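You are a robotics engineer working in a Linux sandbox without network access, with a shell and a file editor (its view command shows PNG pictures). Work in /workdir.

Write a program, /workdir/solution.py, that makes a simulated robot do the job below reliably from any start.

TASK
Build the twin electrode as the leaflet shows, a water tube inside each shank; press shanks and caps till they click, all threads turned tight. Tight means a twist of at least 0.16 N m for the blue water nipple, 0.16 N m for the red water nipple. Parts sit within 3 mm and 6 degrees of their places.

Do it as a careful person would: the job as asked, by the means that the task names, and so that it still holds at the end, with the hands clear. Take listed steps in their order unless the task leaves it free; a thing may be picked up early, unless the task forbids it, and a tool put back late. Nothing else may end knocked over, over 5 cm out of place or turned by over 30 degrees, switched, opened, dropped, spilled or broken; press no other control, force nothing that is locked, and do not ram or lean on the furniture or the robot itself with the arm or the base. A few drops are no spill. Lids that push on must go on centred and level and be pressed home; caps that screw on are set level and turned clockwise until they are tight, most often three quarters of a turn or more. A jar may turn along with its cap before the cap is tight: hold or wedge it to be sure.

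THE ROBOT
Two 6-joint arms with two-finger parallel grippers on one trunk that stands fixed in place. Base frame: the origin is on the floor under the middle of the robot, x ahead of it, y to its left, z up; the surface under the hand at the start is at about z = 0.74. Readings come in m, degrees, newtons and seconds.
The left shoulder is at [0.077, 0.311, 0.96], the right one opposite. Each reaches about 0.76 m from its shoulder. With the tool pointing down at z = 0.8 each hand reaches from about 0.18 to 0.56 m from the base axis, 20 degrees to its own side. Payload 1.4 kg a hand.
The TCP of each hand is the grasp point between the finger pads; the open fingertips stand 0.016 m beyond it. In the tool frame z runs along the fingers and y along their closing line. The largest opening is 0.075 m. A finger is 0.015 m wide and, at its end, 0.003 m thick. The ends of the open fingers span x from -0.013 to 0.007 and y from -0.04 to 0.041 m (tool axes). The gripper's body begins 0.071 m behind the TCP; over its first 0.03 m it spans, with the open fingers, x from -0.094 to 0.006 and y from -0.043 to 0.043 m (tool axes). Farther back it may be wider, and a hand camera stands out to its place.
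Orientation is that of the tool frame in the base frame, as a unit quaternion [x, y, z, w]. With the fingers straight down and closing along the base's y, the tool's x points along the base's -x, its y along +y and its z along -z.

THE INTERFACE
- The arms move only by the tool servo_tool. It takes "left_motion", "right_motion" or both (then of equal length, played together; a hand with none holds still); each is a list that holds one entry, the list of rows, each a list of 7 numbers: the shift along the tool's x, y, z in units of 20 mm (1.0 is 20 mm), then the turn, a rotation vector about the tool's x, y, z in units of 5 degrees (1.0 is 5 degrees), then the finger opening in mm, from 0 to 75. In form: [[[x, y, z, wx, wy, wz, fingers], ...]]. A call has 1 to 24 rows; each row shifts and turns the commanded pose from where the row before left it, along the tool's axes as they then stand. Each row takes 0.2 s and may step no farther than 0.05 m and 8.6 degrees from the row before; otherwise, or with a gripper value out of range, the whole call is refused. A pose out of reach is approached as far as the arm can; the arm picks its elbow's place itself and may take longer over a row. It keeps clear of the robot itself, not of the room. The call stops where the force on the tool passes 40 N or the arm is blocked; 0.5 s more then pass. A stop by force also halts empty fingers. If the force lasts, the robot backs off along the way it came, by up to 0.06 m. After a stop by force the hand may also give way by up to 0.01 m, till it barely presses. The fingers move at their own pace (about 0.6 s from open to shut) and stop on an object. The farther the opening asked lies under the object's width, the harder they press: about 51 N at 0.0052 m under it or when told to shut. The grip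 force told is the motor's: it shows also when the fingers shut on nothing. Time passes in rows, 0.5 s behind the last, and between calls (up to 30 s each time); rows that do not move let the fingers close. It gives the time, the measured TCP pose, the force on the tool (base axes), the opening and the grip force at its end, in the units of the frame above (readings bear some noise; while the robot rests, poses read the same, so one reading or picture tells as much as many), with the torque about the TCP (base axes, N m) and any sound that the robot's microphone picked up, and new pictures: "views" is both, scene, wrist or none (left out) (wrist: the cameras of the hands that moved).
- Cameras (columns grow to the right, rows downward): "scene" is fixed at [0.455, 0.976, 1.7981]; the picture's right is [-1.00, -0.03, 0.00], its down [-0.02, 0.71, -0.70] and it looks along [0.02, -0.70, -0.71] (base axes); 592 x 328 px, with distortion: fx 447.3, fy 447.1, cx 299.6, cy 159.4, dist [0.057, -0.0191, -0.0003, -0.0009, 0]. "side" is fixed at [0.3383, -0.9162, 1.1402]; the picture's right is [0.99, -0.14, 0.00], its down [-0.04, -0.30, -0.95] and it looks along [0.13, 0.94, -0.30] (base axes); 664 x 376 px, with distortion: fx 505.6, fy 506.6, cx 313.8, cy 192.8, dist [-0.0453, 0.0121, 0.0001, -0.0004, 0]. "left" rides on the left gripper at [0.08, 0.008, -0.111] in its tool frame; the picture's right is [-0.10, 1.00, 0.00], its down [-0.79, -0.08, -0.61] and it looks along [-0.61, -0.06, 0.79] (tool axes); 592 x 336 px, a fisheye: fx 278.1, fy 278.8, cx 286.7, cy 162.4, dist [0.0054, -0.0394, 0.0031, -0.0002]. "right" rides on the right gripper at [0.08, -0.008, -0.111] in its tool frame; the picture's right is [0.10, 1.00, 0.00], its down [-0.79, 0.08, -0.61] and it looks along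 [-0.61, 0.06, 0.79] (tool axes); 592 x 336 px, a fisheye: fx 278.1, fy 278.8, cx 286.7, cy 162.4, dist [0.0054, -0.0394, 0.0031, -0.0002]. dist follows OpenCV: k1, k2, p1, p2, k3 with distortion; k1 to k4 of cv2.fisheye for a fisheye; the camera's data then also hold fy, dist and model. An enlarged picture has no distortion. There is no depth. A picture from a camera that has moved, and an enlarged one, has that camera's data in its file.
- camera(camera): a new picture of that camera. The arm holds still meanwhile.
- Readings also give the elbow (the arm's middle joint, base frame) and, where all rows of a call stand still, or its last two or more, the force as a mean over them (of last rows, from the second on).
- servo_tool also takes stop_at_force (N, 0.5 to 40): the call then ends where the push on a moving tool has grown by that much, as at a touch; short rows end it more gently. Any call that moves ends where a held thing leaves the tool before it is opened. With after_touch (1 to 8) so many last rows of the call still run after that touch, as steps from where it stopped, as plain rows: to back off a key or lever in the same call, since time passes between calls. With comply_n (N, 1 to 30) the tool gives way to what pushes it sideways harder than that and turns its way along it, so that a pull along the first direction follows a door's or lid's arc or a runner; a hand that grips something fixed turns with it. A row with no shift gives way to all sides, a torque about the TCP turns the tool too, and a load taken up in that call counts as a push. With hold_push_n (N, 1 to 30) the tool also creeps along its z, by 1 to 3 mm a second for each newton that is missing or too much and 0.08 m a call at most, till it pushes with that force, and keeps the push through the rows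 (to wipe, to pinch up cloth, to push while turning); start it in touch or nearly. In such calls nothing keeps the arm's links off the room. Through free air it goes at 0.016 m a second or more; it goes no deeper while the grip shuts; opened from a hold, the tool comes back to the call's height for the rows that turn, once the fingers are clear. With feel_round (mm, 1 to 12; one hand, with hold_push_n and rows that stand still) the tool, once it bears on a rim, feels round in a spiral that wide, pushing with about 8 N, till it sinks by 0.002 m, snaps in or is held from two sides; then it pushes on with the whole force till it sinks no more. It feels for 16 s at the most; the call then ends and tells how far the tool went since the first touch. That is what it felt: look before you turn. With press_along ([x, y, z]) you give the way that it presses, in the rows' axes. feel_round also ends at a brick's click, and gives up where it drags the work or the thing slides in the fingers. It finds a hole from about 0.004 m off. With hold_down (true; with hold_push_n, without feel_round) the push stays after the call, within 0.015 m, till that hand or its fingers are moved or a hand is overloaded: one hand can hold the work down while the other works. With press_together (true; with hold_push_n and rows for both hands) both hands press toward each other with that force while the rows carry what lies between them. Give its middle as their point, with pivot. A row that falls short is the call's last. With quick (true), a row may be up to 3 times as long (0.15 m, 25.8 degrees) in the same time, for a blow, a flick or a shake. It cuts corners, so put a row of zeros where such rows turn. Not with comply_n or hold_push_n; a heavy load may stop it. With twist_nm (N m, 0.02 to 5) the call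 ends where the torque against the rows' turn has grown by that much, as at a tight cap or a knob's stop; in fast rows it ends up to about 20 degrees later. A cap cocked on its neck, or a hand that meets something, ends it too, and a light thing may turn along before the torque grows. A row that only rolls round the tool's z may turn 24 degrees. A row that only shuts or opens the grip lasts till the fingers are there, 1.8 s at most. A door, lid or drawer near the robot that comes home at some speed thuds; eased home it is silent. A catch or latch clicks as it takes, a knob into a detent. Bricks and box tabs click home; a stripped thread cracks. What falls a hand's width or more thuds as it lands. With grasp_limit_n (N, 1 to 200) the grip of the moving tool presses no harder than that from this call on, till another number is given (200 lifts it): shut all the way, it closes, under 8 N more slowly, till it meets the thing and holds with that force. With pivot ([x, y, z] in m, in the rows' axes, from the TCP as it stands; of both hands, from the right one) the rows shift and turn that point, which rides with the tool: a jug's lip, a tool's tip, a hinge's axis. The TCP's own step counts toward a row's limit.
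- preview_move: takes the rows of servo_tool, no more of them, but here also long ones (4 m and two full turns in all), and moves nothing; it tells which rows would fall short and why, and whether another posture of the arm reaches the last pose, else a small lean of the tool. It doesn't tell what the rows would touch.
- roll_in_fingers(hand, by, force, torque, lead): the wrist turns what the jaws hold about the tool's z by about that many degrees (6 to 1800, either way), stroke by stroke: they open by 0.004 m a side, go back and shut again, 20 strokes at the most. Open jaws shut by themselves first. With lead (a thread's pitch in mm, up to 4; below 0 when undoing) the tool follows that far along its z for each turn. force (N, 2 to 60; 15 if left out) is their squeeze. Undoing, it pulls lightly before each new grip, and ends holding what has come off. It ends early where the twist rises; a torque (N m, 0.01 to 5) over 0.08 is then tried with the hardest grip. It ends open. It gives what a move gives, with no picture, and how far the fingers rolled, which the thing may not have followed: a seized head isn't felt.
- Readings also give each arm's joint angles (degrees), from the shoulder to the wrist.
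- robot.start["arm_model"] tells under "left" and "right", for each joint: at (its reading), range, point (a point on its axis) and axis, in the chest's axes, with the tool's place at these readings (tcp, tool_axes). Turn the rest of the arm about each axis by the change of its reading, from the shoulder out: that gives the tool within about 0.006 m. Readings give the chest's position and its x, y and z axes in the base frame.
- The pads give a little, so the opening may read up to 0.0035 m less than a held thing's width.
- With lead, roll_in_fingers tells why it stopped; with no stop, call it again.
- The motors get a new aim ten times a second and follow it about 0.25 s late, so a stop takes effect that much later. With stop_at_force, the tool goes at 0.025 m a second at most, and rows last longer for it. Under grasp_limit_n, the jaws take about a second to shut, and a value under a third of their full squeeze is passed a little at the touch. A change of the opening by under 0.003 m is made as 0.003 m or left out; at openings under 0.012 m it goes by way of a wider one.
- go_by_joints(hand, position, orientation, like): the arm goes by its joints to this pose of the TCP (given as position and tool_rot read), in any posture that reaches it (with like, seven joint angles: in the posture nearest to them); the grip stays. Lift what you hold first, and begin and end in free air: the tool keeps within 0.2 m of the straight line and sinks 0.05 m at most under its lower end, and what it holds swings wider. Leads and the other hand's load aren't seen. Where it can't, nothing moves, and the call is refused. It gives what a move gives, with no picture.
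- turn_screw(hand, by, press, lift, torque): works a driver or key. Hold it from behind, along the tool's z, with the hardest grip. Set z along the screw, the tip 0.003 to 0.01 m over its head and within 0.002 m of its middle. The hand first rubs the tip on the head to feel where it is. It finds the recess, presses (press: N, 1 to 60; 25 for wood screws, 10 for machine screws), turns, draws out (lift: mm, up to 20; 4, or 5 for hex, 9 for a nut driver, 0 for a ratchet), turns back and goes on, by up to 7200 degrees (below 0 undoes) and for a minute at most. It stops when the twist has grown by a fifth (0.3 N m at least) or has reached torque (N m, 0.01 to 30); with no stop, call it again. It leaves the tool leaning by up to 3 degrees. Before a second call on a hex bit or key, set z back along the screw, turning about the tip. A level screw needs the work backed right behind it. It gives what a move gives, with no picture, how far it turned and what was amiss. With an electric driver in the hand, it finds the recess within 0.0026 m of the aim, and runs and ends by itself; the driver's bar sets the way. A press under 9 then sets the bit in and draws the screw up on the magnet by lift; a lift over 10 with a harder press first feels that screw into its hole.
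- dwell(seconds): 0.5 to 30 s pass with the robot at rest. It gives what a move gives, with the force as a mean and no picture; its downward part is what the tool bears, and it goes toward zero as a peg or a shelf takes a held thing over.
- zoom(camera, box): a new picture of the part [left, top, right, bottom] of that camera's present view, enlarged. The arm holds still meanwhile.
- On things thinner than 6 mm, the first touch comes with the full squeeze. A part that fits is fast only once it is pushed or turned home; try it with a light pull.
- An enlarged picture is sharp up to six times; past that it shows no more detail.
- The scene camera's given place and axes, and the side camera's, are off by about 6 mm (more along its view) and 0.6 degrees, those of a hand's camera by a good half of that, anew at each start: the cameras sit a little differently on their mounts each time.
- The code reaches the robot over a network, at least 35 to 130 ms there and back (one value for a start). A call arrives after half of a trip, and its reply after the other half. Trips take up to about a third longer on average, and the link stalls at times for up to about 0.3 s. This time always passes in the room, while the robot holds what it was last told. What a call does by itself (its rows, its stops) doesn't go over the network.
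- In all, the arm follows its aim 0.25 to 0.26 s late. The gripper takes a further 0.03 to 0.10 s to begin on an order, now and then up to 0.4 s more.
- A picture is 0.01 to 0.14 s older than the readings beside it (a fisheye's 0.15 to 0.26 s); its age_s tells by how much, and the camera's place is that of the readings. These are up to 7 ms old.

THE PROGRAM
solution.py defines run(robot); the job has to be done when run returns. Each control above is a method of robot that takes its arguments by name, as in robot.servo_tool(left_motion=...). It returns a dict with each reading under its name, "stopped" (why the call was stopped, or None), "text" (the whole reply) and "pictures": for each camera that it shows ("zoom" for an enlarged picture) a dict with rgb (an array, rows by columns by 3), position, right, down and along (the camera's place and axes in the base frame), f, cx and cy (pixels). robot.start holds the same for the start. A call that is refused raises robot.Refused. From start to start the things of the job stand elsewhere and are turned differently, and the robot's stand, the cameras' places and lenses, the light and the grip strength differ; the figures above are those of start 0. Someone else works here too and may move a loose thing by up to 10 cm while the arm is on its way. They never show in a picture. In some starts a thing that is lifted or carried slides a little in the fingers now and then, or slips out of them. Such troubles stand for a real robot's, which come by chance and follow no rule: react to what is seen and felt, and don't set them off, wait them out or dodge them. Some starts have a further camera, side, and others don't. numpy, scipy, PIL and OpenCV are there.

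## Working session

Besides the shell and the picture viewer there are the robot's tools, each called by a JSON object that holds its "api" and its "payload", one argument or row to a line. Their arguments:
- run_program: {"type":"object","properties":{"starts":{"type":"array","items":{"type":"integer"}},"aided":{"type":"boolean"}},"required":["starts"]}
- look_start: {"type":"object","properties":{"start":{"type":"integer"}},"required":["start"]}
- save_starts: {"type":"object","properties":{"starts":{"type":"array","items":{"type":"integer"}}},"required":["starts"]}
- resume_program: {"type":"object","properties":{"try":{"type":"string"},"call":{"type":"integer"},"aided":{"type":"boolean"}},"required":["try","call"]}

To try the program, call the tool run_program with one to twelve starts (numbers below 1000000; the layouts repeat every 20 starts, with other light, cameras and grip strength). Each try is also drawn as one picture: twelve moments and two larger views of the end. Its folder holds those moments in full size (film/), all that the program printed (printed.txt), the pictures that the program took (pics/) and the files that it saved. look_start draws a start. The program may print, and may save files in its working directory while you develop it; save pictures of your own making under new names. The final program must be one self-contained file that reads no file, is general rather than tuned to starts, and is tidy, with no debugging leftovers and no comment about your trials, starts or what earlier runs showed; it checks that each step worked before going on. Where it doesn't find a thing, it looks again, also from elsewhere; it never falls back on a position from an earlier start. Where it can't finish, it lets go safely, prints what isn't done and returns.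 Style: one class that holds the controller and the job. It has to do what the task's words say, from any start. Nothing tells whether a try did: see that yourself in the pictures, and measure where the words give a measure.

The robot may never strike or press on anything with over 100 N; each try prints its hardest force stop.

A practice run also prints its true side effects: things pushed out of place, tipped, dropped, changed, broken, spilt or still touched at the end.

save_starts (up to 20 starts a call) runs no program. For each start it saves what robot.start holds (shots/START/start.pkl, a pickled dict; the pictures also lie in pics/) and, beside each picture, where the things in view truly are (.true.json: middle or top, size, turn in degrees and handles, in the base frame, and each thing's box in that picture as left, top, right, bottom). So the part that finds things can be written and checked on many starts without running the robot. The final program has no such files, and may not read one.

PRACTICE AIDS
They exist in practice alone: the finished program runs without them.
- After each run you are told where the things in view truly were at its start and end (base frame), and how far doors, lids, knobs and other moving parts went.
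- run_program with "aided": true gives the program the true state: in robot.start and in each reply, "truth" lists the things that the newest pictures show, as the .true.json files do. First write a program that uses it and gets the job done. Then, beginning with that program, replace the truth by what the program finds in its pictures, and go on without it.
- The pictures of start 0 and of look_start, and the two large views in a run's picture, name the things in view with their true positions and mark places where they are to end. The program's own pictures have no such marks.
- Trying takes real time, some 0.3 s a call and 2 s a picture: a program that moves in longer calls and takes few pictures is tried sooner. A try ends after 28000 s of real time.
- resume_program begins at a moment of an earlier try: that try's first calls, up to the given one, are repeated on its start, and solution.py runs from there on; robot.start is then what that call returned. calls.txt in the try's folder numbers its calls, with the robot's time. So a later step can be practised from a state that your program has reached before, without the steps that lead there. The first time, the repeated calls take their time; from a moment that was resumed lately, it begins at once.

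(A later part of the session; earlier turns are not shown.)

```bash
cd /workdir; ls; ls src dev | head -80; wc -l src/*.py; ls runs | tail -20
```

```text
dev
pics
runs
shots
solution.py
src
start0
dev:
bad.pkl
base_exp.py
build.py
cal1.py
cal2.py
cal3.py
cal3f.py
cal_0.pkl
cal_1.pkl
cal_12.pkl
cal_9.pkl
calls.py
col.pkl
col.py
common.py
data.py
debug.py
det.py
drift.py
e.py
ed.py
epi.py
epi2.py
fing.pkl
fing.py
fric.py
fric2.py
gauge.py
gauge2.pkl
gauge2.py
hand.py
hgeo.py
hgeo2.py
hgeo3.py
holder0.py
holders.pkl
idn.py
kin0.py
lay.py
lay2.py
m.py
n.sh
off.py
pgeo.py
plot.py
push.py
pv.py
recal.pkl
recal.py
recal2.pkl
sag.py
sag2.py
sag3.py
sgeo.py
sheet.py
sheet_scene0.png
sheet_scene1.png
sheet_side0.png
sheet_side1.png
show.py
show2.py
sv.py
sv2.py
sv3.py
t.png
t1.py
t2.png
t3.py
t4.py
t5.py
t6.py
t7.py
t8.py
tail_data.py
tail_fine.py
tail_run.py
tail_x.py
tile.py
top.py
   153 src/00_head.py
   112 src/05_shapes.py
   275 src/10_motion.py
   225 src/20_see.py
   152 src/25_calibrate.py
   144 src/30_find.py
   196 src/35_locate.py
   250 src/40_plan.py
   358 src/50_handle.py
   141 src/60_job.py
     3 src/90_run.py
  2009 total
025_start14
025_start21
025_start33
025_start53
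026_start1
026_start14
026_start41
026_start74
027_start44
027_start51
027_start55
027_start56
027_start57
027_start58
027_start61
027_start62
027_start66
027_start70
027_start73
027_start94
```

```bash
cd /workdir; cat src/00_head.py src/05_shapes.py src/10_motion.py
```

```text
"""Builds the twin electrode with two soft arms, guided by their cameras.

Lengths are in mm and angles in degrees. The world frame is the base frame, moved up to the table top.
A pose is a 4 x 4 matrix. A part's frame has its origin in the middle of its lower end and z along its axis.
"""
import itertools
import math
import re
from types import SimpleNamespace as Record

import cv2
import numpy as np
from scipy.optimize import least_squares
from scipy.spatial import ConvexHull
from scipy.spatial.transform import Rotation

RAD = math.pi / 180
TABLE = np.array([0.0, 0.0, 740.0])
HANDS = ('left', 'right')

# The arm: for each joint its place in the frame of the joint before, and its axis.
SHOULDERS = {'left': (60, 300, 220), 'right': (60, -300, 220)}
JOINTS = (((0, 0, 0), 2), ((20, 0, 0), 1), ((0, 0, 264), 1), ((-60, 0, 245), 1), ((0, 0, 74), 0), ((0, 0, 0), 2))
TCP = np.array([44.0, 0.0, 166.3])
LOWEST = np.array([-120, -60, 32, -83, -83, -113])
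HIGHEST = np.array([120, 110, 168, 83, 83, 113])
STIFFNESS = np.array([75, 75, 80, 14, 14, 14]) * 1000 * RAD     # N mm per degree
SHAKE = np.array([0.6, 1, -1, 1, 1, 1])       # a way to shake the joints that moves the TCP little
MOST_TRIM = np.array([12, 12, 12, 3, 3, 3])

TILTS = (-58, -50, -42, -34, -20, -10, 0, 10, 18, 26, 34, 42, 48, 53, 57, 63, 70, 80, 90)      # of a grip, to a part's axis
PAD = 2.5               # how far the middle of the finger pads lies beside the TCP
APPROACH = 40.0         # the straight way along the fingers, to a part and away from it
STEP_UP = np.array([0.0, 0.0, 15.0])

# The holder, in its own frame: x away from the robot, y toward the blue end.
HOLDER_TOP = 52.0
HOLES = {'blue': 90.0, 'long': 33.0, 'short': -33.0, 'red': -90.0}

# Each colour as a few shades: mean and spread of log(R/G), log(B/G) and log(G), taken relative to the green table.
SHADES = {
    'table': (((0.02, 0.01, -0.1), (0.05, 0.04, 0.3)), ((0.04, 0.01, -0.6), (0.07, 0.05, 0.35))),
    'red': (((1.25, 0.02, -0.85), (0.35, 0.11, 0.45)), ((1.75, -0.3, -1.65), (0.35, 0.18, 0.4))),
    'blue': (((-0.35, 0.73, -0.75), (0.2, 0.18, 0.4)), ((-0.05, 0.7, -0.2), (0.12, 0.14, 0.3))),
    'brass': (((0.5, -0.45, -0.4), (0.12, 0.18, 0.75)), ((0.27, -0.57, -0.6), (0.11, 0.2, 0.35)),
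              ((0.75, -0.85, -0.5), (0.13, 0.3, 0.35))),
    'copper': (((0.58, 0.06, -0.3), (0.09, 0.05, 0.4)), ((0.3, -0.08, -0.6), (0.15, 0.07, 0.3)),
               ((0.4, 0.13, 0.3), (0.09, 0.05, 0.25)), ((0.85, -0.08, -1.1), (0.25, 0.1, 0.6))),
    'bronze': (((0.8, -0.25, -0.2), (0.09, 0.08, 0.25)), ((0.7, -0.35, -0.7), (0.25, 0.12, 0.3)),
               ((0.52, -0.06, 0.1), (0.16, 0.11, 0.35))),
    'white': (((0.34, 0.18, 0.2), (0.05, 0.04, 0.35)), ((0.23, 0.09, -0.4), (0.07, 0.05, 0.5))),
    'black': (((0.36, 0.25, -0.9), (0.05, 0.05, 0.35)), ((0.1, 0.08, -1.5), (0.17, 0.11, 0.45)),
              ((0.32, 0.2, -0.3), (0.05, 0.04, 0.4))),
}


def pose(shift=(0, 0, 0), turn=(0, 0, 0)):
    """The pose with this place and this rotation vector."""
    matrix = np.eye(4)
    matrix[:3, :3] = cv2.Rodrigues(np.array(turn, float) * RAD)[0]
    matrix[:3, 3] = shift
    return matrix


def inverse(matrix):
    result = np.eye(4)
    result[:3, :3] = matrix[:3, :3].T
    result[:3, 3] = -matrix[:3, 3] @ matrix[:3, :3]
    return result


def apply(matrix, points):
    return np.asarray(points, float) @ matrix[:3, :3].T + matrix[:3, 3]


def turn_of(matrix):
    return Rotation.from_matrix(matrix[:3, :3]).as_rotvec() / RAD


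def about(point, shift=(0, 0, 0), turn=(0, 0, 0)):
    """The motion that turns about a point and then shifts."""
    return pose(np.add(point, shift), turn) @ pose(np.negative(point))


def leaning(place, heading, tilt):
    """The tool pose whose fingers point down, swung by tilt toward heading, with the camera underneath."""
    return pose(place, (0, 0, heading)) @ pose(turn=(0, 180 - tilt, 0))


def euler(axes, *angles):
    """The rotations about some moving axes for all combinations of their angles, as poses."""
    turns = Rotation.from_euler(axes, list(itertools.product(*angles)), degrees=True).as_matrix()
    poses = np.tile(np.eye(4), (len(turns), 1, 1))
    poses[:, :3, :3] = turns
    return poses


def bearing(vector):
    return math.atan2(vector[1], vector[0]) / RAD


def unit(vector):
    return vector / (np.linalg.norm(vector, axis=-1, keepdims=True) + 1e-12)


def ring(radius, z, y=0.0, sides=32):
    angle = np.arange(sides) * 2 * np.pi / sides
    return np.c_[radius * np.cos(angle), y + radius * np.sin(angle), np.full(sides, z)]


def turned(*profile, sides=32):
    """The corners of a convex body of revolution, from (height, radius) pairs."""
    return np.vstack([ring(radius, z, sides=sides) for z, radius in profile])


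def box(xs, ys, zs, chamfer=0.0):
    cut = np.array([chamfer, -chamfer])
    return np.array([*itertools.product(xs + cut, ys, zs), *itertools.product(xs, ys + cut, zs)], float)


def solid(pieces, marks=(), spacing=2.0):
    """A shape made of convex (colour, corners) pieces, with their planes and with points along all edges.

    marks are (closed line, normal) pairs: rims of holes and borders of labels on the faces.
    """
    planes, lines = [], []
    for index, (_, corners) in enumerate(pieces):
        hull = ConvexHull(corners)
        planes.append(np.unique(hull.equations.round(5), axis=0))
        normal = hull.equations[:, :3]
        for face, corner in zip(*np.nonzero(hull.neighbors > np.arange(len(normal))[:, None])):
            other = hull.neighbors[face, corner]
            cosine = normal[face] @ normal[other]
            if cosine < 0.9999:
                ends = corners[np.delete(hull.simplices[face], corner)]
                lines.append([*ends[0], *ends[1], *normal[face], *normal[other], cosine < 0.72, index])
    for loop, normal in marks:
        lines += [[*a, *b, *normal, *normal, True, -1] for a, b in zip(loop, np.roll(loop, 1, axis=0))]
    lines = np.array(lines, float)
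    counts = np.ceil(np.linalg.norm(lines[:, 3:6] - lines[:, :3], axis=1) / spacing).astype(int)
    share = np.concatenate([(np.arange(count) + 0.5) / count for count in counts])[:, None]
    lines = np.repeat(lines, counts, axis=0)
    points = lines[:, :3] * (1 - share) + lines[:, 3:6] * share
    corners = np.vstack([corners for _, corners in pieces])
    centre = (corners.min(0) + corners.max(0)) / 2
    skin = np.vstack([corners, points])
    skin = skin[np.unique(np.round(skin / (2 * spacing)), axis=0, return_index=True)[1]]
    return Record(pieces=pieces, planes=np.vstack(planes), starts=np.cumsum([0] + [len(p) for p in planes[:-1]]),
                  points=points, tangents=unit(lines[:, 3:6] - lines[:, :3]), normals=lines[:, 6:12].reshape(-1, 2, 3),
                  crease=lines[:, 12] > 0, piece=lines[:, 13].astype(int), sharp=np.ones(len(points), bool), skin=skin,
                  spare=0.0, centre=centre, radius=np.linalg.norm(corners - centre, axis=1).max())


class TwinElectrode:
    """The controller of both arms and the job that they do."""

    # ------------------------------------------------------------------ what is known beforehand

    def __init__(self, robot):
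        self.robot = robot
        self.cameras = {name: Record(name=name, lens=picture, mount=self.given_pose(picture), error=np.zeros(6),
                                     tcps=[])
                        for name, picture in robot.start['pictures'].items()}
        self.arms = {name: Record(name=name, offsets=np.zeros(6), trim=np.zeros(6), bias=np.zeros(3), opening=75.0,
                                  load=None, stopped=False) for name in HANDS}
        self.sound = None
        self.read(robot.start)
        for arm in self.arms.values():
            arm.aim = arm.reading
            camera = self.cameras[arm.name]
            camera.mount = inverse(arm.reading) @ camera.mount
        self.hand_shapes = {}
        self.holder = Record(name='holder', shape=self.holder_shape(), pose=None)
        trunk = [('dark', box((0, 162), (-425, 425), (45, 125))), ('dark', box((0, 112), (-355, 355), (125, 400)))]
        self.trunk = Record(name='trunk', shape=solid(trunk, spacing=10), pose=pose())
        sheet = np.array([(x + back, y, z) for x, z in ((0, 0), (151, 260)) for y in (-212, 212) for back in (0, 3)], float)
        stand = np.array([(x, y, z) for x, z in ((5, 0), (125, 205), (198, 0)) for y in (-203, 203)], float)
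        self.leaflet = Record(name='leaflet', shape=solid([('paper', sheet), ('paper', stand)], spacing=5), pose=None)
        self.leaflet.shape.sharp = self.leaflet.shape.piece == 0
        block = solid([('black', box((-25, 25), (-75, 75), (0, 21), 4))], spacing=3)
        self.blocks = [Record(name='block', kind='block', model='block', shape=block, colour='black', area=7500,
                              width=30, length=60, spin=5, tilts=(0,), pose=None, state='loose', support=0.0) for _ in range(2)]
        self.parts = self.part_list()
        self.sightings, self.finds = [], []
        self.ground, self.unseen = np.zeros((0, 3)), np.zeros(0)

    @staticmethod
    def holder_shape():
        up, front = (0, 0, 1), (-1, 0, 0)
        marks = [(ring(6.3 if abs(y) > 50 else 9.0, HOLDER_TOP, y), up) for y in HOLES.values()]
        marks += [(ring(radius, HOLDER_TOP, HOLES['blue']), up) for radius in (14.2, 18.0)]
        marks += [(np.array([(-30, y - 18, 30.7), (-30, y + 18, 30.7), (-30, y + 18, 44.7), (-30, y - 18, 44.7)]),
                   front) for y in HOLES.values()]
        pieces = [('orange', box((-30, 30), (-115, 115), (12, HOLDER_TOP), 4)),
                  ('steel', box((-45, 45), (-139, 139), (0, 12)))]
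        pieces += [('steel', turned((12, 6.2), (17, 6.2), sides=12) + (x, y, 0)) for x in (-34, 34) for y in (-128, 128)]
        shape = solid(pieces, marks, spacing=3)
        shape.sharp = shape.piece < 2
        return shape

    @staticmethod
    def part_list():
        """The twelve loose parts in the leaflet's order.

        tilts: the ways it is laid out on the table; fallen: the further ways it may land if it slips from the fingers.
        width and hold: diameter and height of the place to grip. depth: how far the TCP stays before that place.
        gates, release, rest and seat: the heights of its lower end where it has to pass into or over something, where
        it is let go, where it comes to rest by itself, and at home. spin: how far its turn about its axis is fitted.
        """
        def add(name, kind, pieces, bores=(), spin=0.01, weight=0.0, fallen=(), **facts):
            length = max(corners[:, 2].max() for _, corners in pieces)
            facts.setdefault('release', facts['rest'])
            shape = solid(pieces, [(ring(radius, length * end), (0, 0, 2 * end - 1)) for end, radius in bores])
            parts.append(Record(name=name, kind=kind, hole=name.split()[0], shape=shape, length=length, spin=spin,
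                                model=kind if kind in ('sleeve', 'cap') else name, colour=pieces[len(pieces) // 2][0],
                                area=length * facts['width'], weight=weight, fallen=fallen, pose=None, state='loose',
                                support=0.0, moves=0, **facts))

        parts, sizes = [], (('long', 98), ('short', 74))
        for colour in ('blue', 'red'):
            add(f'{colour} water nipple', 'nipple',
                [('brass', turned((0, 4.9), (2.2, 5.6), (10, 5.6))), (colour, turned((10, 12.6), (24, 12.6))),
                 ('brass', turned((24, 5.2), (38.3, 5.2), (40, 4.1)))],
                tilts=(90, 117, 55), width=26, hold=19, depth=10, gates=(52,), rest=48, seat=42)
        for colour in ('blue', 'red'):
            add(f'{colour} dust cap', 'dust cap', [(colour, turned((0, 9), (19, 9), (20, 8)))], [(0, 5.2)],
                tilts=(0,), fallen=(90, 180), width=18, hold=14, depth=8, gates=(82,), rest=78, seat=66)
        for size, length in sizes:
            add(f'{size} water tube', 'tube', [('brass', turned((0, 4), (length - 4, 4)))],
                tilts=(), fallen=(90,), width=8, hold=length - 20, depth=4, gates=(36,), rest=20, seat=20)
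        for size, length in sizes:
            nut = apply(pose(turn=(0, 0, 30)), turned((14, 14.4), (26, 14.4), sides=6))
            add(f'{size} shank', 'shank',
                [('copper', turned((0, 7.3), (1, 8.2), (14, 8.8))), ('copper', nut),
                 ('copper', turned((26, 10), (length - 12, 10), (length - 10, 8))),
                 ('copper', turned((length - 10, 5.4), (length, 5.4)))], spin=6, weight=length / 50,
                tilts=(93,), width=20, hold=46, depth=6, gates=(length + 16, 52), rest=39.5, seat=38)
        for size, length in sizes:
            add(f'{size} shank\'s sleeve', 'sleeve', [('white', turned((0, 14), (24, 14)))], [(0, 10.4), (1, 10.4)],
                tilts=(0,), fallen=(90,), width=28, hold=16, depth=8, gates=(length + 28,), release=length + 17,
                rest=64, seat=64)
        for size, length in sizes:
            add(f'{size} shank\'s welding cap', 'cap',
                [('bronze', turned((0, 8), (13.5, 8), (16, 7.1), (18, 5.6), (20, 3)))], [(0, 6.5), (1, 3.1)],
                tilts=(90,), fallen=(0,), width=16, hold=10, depth=10, gates=(length + 38,), rest=length + 36,
                seat=length + 28)
        return parts

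    def hand_shape(self, opening):
        """The gripper with its camera, in the tool frame."""
        opening = round(opening)
        if opening not in self.hand_shapes:
            # Cuts across a finger: z, then its span in x, then its span in y beyond half the opening.
            cuts = ((16, (-6, 5.7), (0, 2.8)), (-12, (-28.2, 6.6), (0, 7)), (-33, (-46, 6.6), (1.6, 15.7)),
                    (-56, (-92, 6.6), (2, 25)), (-66, (-92, 6.6), (2, 25)))
            pieces = [np.array([(x, side * (opening / 2 + y), z) for z, xs, ys in pair for x in xs for y in ys])
                      for pair in zip(cuts, cuts[1:]) for side in (-1, 1)]
            pieces += [box((-100, 9), (-49, 49), (-90, -58)), turned((-200, 36), (-88, 36), sides=8) + (-44, 0, 0),
                       box((-15, 66), (-14, 14), (-132, -112)), box((74, 99), (-20, 20), (-134, -108))]
            shape = solid([('dark', corners) for corners in pieces], spacing=3)
            shape.sharp = (shape.points[:, 2] > -32) & (np.abs(shape.points[:, 2] + 12) > 0.1)
            shape.spare = np.clip(shape.skin[:, 2], 0, 6)
            self.hand_shapes[opening] = shape
        return self.hand_shapes[opening]

    # ------------------------------------------------------------------ kinematics

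    @staticmethod
    def frames(arm, angles):
        """The frames of the six joints and of the tool."""
        frame, chain = pose(SHOULDERS[arm.name]), []
        for (shift, axis), angle in zip(JOINTS, angles):
            frame = frame @ pose(shift, np.eye(3)[axis] * angle)
            chain.append(frame)
        return chain + [frame @ pose(TCP)]

    def tool_at(self, arm, angles):
        return self.frames(arm, angles)[-1]

    @staticmethod
    def angles_for(arm, tool):
        """The joint angles for one or many tool poses; the elbow is straight where a pose lies too far away."""
        x, y, z = (tool[..., :3, 3] - tool[..., :3, :3] @ TCP - SHOULDERS[arm.name]).T
        swing = np.arctan2(y, x)
        cos, sin = np.cos(swing), np.sin(swing)
        across = cos * tool[..., 1, :].T - sin * tool[..., 0, :].T
        pitch = np.arctan2(cos * tool[..., 0, 2] + sin * tool[..., 1, 2], tool[..., 2, 2]) % (2 * np.pi)
        out, up = np.hypot(x, y) - 20 - 74 * np.sin(pitch), z - 74 * np.cos(pitch)
        upper, fore = 264, math.hypot(60, 245)
        bend = np.arccos(np.clip((out ** 2 + up ** 2 - upper ** 2 - fore ** 2) / (2 * upper * fore), -1, 1))
        shoulder = np.arctan2(out, up) - np.arctan2(fore * np.sin(bend), upper + fore * np.cos(bend))
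        elbow = bend + math.atan2(60, 245)
        return np.array([swing, shoulder, elbow, pitch - shoulder - elbow, -np.arcsin(np.clip(across[2], -1, 1)),
                         np.arctan2(across[0], across[1])]).T / RAD

    def slack(self, arm, tool):
        """How many degrees the joints stay inside their ranges at one or many true tool poses."""
        angles = self.angles_for(arm, tool)
        read = angles - arm.offsets
        return np.minimum(np.minimum(angles, read) - LOWEST, HIGHEST - np.maximum(angles, read)).min(axis=-1)

    # ------------------------------------------------------------------ moving

    def read(self, reply):
        """Takes in the readings of a reply. An arm's bias is what its camera has shown of their error at this spot."""
        self.reply = reply
        for name, arm in self.arms.items():
            arm.reading = pose(np.multiply(reply[name + '_position'], 1000) - TABLE)
            arm.reading[:3, :3] = Rotation.from_quat(reply[name + '_tool_rot']).as_matrix()
            arm.angles = self.angles_for(arm, arm.reading) + arm.offsets
            arm.pose = pose(arm.bias) @ self.tool_at(arm, arm.angles)
            arm.width = reply[name + '_width'] * 1000
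            arm.force, arm.moment = (np.array(reply[name + key]) for key in ('_ft_force', '_moment'))
            if arm.load:
                arm.load.pose = arm.pose @ arm.load.in_hand

    def listen(self, reply):
        """Keeps the last sound of a push fit: 'snap' as it goes home, 'pop' as it comes loose."""
        for sound in re.findall(r'\b(pop|snap|click)\b', reply['text']):
            self.sound = 'pop' if sound == 'pop' else 'snap'
        return reply

    def send(self, arm, targets, **options):
        """Steps the tool through poses given as the robot reads them. Returns why it stopped early, or None.

        Fast joints would leave the true hand behind its readings, so steps that turn a joint far are divided.
        """
        way = [arm.aim, *targets]
        counts = np.abs(np.diff(self.angles_for(arm, np.array(way)), axis=0))[:, :3].max(axis=1) / 7
        targets = [step for a, b, count in zip(way, way[1:], counts) for step in self.between(a, b, 48, 8.4, count)]
        for first in range(0, len(targets), 24):
            way = [arm.aim, *targets[first:first + 24]]
            steps = [inverse(a) @ b for a, b in zip(way, way[1:])]
            rows = [[*(step[:3, 3] / 20).tolist(), *(turn_of(step) / 5).tolist(), float(arm.opening)] for step in steps]
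            self.read(self.listen(self.robot.servo_tool(**{arm.name + '_motion': [rows]}, views='none', **options)))
            arm.aim = way[-1]
            stop = self.reply['stopped'] or next((key for key in self.reply if 'out of reach' in key), None)
            if stop:
                arm.aim, arm.stopped = arm.reading, True
                return stop
        return None

    def move(self, arm, targets, **options):
        """Like send, for a way that must not end early."""
        stop = self.send(arm, targets, **options)
        if stop:
            raise RuntimeError(f'the {arm.name} arm was stopped: {stop}')

    @staticmethod
    def between(start, end, stride, swing=8.0, least=1):
        """Poses along the straight way from start to end, without start."""
        shift, turn = end[:3, 3] - start[:3, 3], turn_of(inverse(start) @ end)
        count = math.ceil(max(np.linalg.norm(shift) / stride, np.linalg.norm(turn) / swing, least, 1))
        return [pose(shift * k / count) @ start @ pose(turn=turn * k / count) for k in range(1, count + 1)]

    def aim_for(self, arm, tool, push=0.0):
        """The pose to ask for, so that the soft joints bear their load at a true pose and push down with a force."""
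        angles, point = self.angles_for(arm, pose(-arm.bias) @ tool), apply(tool, (0, 0, 10))
        force = (0, 0, (arm.load.weight if arm.load else 0) - push)
        torques = [np.cross(frame[:3, axis], point - frame[:3, 3]) @ force
                   for frame, (_, axis) in zip(self.frames(arm, angles), JOINTS)]
        aim = self.tool_at(arm, angles - arm.offsets + torques / STIFFNESS)
        return about(aim[:3, 3], arm.trim[:3], arm.trim[3:]) @ aim

    def glide(self, arm, tool, stride=10.0):
        """Moves the tool straight to a true pose."""
        self.move(arm, self.between(arm.aim, self.aim_for(arm, tool), stride))

    def shake(self, arm, aim):
        """Goes to a pose as the robot reads it, with a fading shake that frees the joints from friction."""
        shakes = self.angles_for(arm, aim) + np.outer((0.5, -0.45, 0.4, -0.3, 0.2, -0.1, 0, 0), SHAKE)
        self.move(arm, self.between(arm.aim, aim, 6)[:-1] + [self.tool_at(arm, angles) for angles in shakes])

    def settle(self, arm, tool, tolerance=0.5, tries=5, blocked=False):
        """Moves to a true pose nearby; what the tool misses is added to its aim as a trim.

        With blocked, something may hold the tool up, and its height is left as it comes.
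        """
        if self.slack(arm, tool) < -10:
            raise RuntimeError(f'the {arm.name} arm does not reach that far')
        for _ in range(tries):
            self.shake(arm, self.aim_for(arm, tool))
            miss = np.r_[(tool - arm.pose)[:3, 3] * (1, 1, not blocked), turn_of(tool @ inverse(arm.pose))]
            if np.linalg.norm(miss[:3] * (1, 1, 0.5)) < tolerance:
                break
            arm.trim = np.clip(arm.trim + 0.7 * miss, -MOST_TRIM, MOST_TRIM)

    def settle_free(self, arm, tool):
        """Settles an empty hand in free air. What it misses there is the drift of the summed steps."""
        self.settle(arm, tool, 1.2, 3)
        arm.aim, arm.trim = about(arm.aim[:3, 3], -arm.trim[:3], -arm.trim[3:]) @ arm.aim, np.zeros(6)

    def take_stock(self, arm):
        """After a stop, or if the tool is far from its aim, learns in free air what the robot truly aims at."""
        if arm.stopped or np.linalg.norm((arm.aim - arm.reading)[:3, 3]) > 11:
            self.shake(arm, arm.aim)
            arm.aim, arm.stopped = arm.reading, False

    def relax(self, arm):
        """Aims where the tool is, so that it presses no more."""
        self.send(arm, self.between(arm.aim, self.aim_for(arm, arm.pose), 10))

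    def grip(self, arm, opening, **options):
        """Sets the fingers and waits until they are there."""
        arm.opening = min(75.0, opening)
        self.move(arm, [arm.aim] * 2, **options)

    def sweep(self, arm, start, end, stride=40.0, swing=8.0):
        """Joint angles along the way on which all joints turn evenly from start to end, without start."""
        count = 1
        while True:
            way = np.linspace(start, end, count + 1)
            tools = [self.tool_at(arm, angles) for angles in way]
            steps = [inverse(a) @ b for a, b in zip(tools, tools[1:])]
            over = max(np.abs(way[1] - way[0])[:3].max() / 6.9, *(np.linalg.norm(step[:3, 3]) / stride for step in steps),
                       *(np.linalg.norm(turn_of(step)) / swing for step in steps))
            if over <= 1:
                return list(way[1:])
            count = math.ceil(count * over)

    def raised(self, arm, tool, height):
        """Joint angles with the tool at least this high, and drawn in as far as that needs."""
        inward = unit(np.r_[np.subtract(SHOULDERS[arm.name], tool[:3, 3])[:2], 0])
        for pull in (0, 20, 50, 100, -50, -100):
            lifted = pose(inward * pull + (0, 0, height - tool[2, 3])) @ tool
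            if height > tool[2, 3] and self.slack(arm, lifted) > -2:
                return self.angles_for(arm, lifted)
        return self.angles_for(arm, tool)

    def route(self, arm, tool, margin):
        """The corners of a low way to a true pose that keeps a margin to everything, or None."""
        room, opening, known = self.obstacles(arm), max(arm.width, arm.opening), {}

        def free(place):
            return self.clearance(room, place, opening, arm.load, arm)

        ends = [(place[:3, 3], free(place) - 2) for place in (arm.pose, tool)]

        def clear(place):
            allowed = [gap + 0.15 * max(0, np.linalg.norm(place[:3, 3] - at) - 30) for at, gap in ends]
            return free(place) >= min(margin, *allowed)

        def passable(start, end):
            key = *start, *end
            if key not in known:
                known[key] = all(clear(self.tool_at(arm, angles)) for angles in self.sweep(arm, start, end, 12, 5))
            return known[key]

        home = self.angles_for(arm, self.rest_pose(arm))
        for detour, height, *backs in itertools.product(([], [home]), (0, 70, 110, 150, 190, 230, 280), (0, 50), (0, 50)):
            first, last = (place @ pose((0, 0, -back)) for place, back in zip((arm.pose, tool), backs))
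            if all(self.slack(arm, place) > 0 for place, back in zip((first, last), backs) if back):
                corners = [arm.angles, self.angles_for(arm, first), self.raised(arm, first, height), *detour,
                           self.raised(arm, last, height), self.angles_for(arm, last), self.angles_for(arm, tool)]
                legs = [(a, b) for a, b in zip(corners, corners[1:]) if np.abs(a - b).max() > 0.01]
                if all(passable(*leg) for leg in legs):
                    return [end for _, end in legs]
        return None

    def travel(self, arm, tool):
        """Takes the tool to a true pose, round whatever is in the way; the other arm makes room if it must."""
        other = self.other(arm)
        self.take_stock(arm)
        corners = self.route(arm, tool, 18) if self.apart(arm, tool, self.arm_balls(other, other.angles)) > 60 else None
        if corners is None and not other.load:
            self.rest(other)
        for margin in (18, 10, 3):
            corners = self.route(arm, tool, margin) if corners is None else corners
        if corners is None:
            raise RuntimeError(f'the {arm.name} arm finds no free way')
        arm.trim, arm.bias = np.zeros(6), np.zeros(3)
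        aims = [arm.aim] + [self.aim_for(arm, self.tool_at(arm, corner)) for corner in corners]
        corners = [self.angles_for(arm, aim) for aim in aims]
        self.move(arm, [self.tool_at(arm, step) for a, b in zip(corners, corners[1:]) for step in self.sweep(arm, a, b)])

    def other(self, arm):
        return self.arms[HANDS[arm.name == 'left']]

    @staticmethod
    def rest_pose(arm):
        side = 1 if arm.name == 'left' else -1
        return leaning((250, side * 370, 260), side * 20, 0)

    def resting(self, arm):
        return np.linalg.norm(arm.pose[:3, 3] - self.rest_pose(arm)[:3, 3]) < 30

    def rest(self, arm):
        if not self.resting(arm):
            self.travel(arm, self.rest_pose(arm))

    # ------------------------------------------------------------------ keeping clear

    def things(self):
        """All things whose place is known."""
        things = self.holder, self.trunk, self.leaflet, *self.blocks, *self.parts
        return [thing for thing in things if thing.pose is not None]

    def arm_balls(self, arm, angles):
        """Balls (x, y, z, radius) that enclose the arm from the elbow to the fingertips."""
        chain = self.frames(arm, angles)
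        balls = [(2, (0, 0, 0), 55), (2, (-55, 0, 70), 45), (2, (-60, 0, 150), 45), (3, (0, 0, 0), 55),
                 (4, (0, 0, 0), 45), (4, (-65, 0, 0), 48), (6, (-44, 0, -125), 40), (6, (-44, 0, -65), 72),
                 (6, (-12, 0, -15), 48), (6, (30, 0, -120), 22), (6, (87, 0, -120), 28)]
        return np.array([[*apply(chain[link], centre), radius] for link, centre, radius in balls])

    def obstacles(self, arm, without=()):
        """What an arm has to keep clear of."""
        things = [thing for thing in self.things() if thing is not arm.load and not any(thing is t for t in without)]
        other = self.other(arm)
        return Record(points=np.vstack([apply(thing.pose, thing.shape.skin) for thing in things]),
                      large=[(inverse(thing.pose), thing.shape) for thing in things if thing.shape.radius > 60],
                      balls=self.arm_balls(other, other.angles))

    @staticmethod
    def distance(shape, points):
        """About how far the nearest of some points lies outside a shape, up to 40."""
        points = points[np.linalg.norm(points - shape.centre, axis=1) < shape.radius + 40]
        if not len(points):
            return 40.0
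        heights = points @ shape.planes[:, :3].T + shape.planes[:, 3]
        return min(40.0, np.maximum.reduceat(heights, shape.starts, axis=1).min())

    def gap(self, room, shape, place):
        """How near a shape at a pose comes to the table and the obstacles."""
        skin = apply(place, shape.skin)
        return min((skin[:, 2] + shape.spare).min(), self.distance(shape, apply(inverse(place), room.points)),
                   *(self.distance(large, apply(back, skin)) for back, large in room.large))

    def clearance(self, room, tool, opening, load=None, arm=None):
        """How near the hand comes to anything; with load also the held part, with arm also to the other arm."""
        gap = self.gap(room, self.hand_shape(opening), tool)
        if load:
            gap = min(gap, self.gap(room, load.shape, tool @ load.in_hand))
        return min(gap, self.apart(arm, tool, room.balls)) if arm else gap

    def apart(self, arm, tool, others):
        """How near an arm with its tool at a pose comes to the balls of the other arm."""
        balls = self.arm_balls(arm, self.angles_for(arm, tool))
        return (np.linalg.norm(balls[:, None, :3] - others[:, :3], axis=2) - balls[:, 3:] - others[:, 3]).min() - 10
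```

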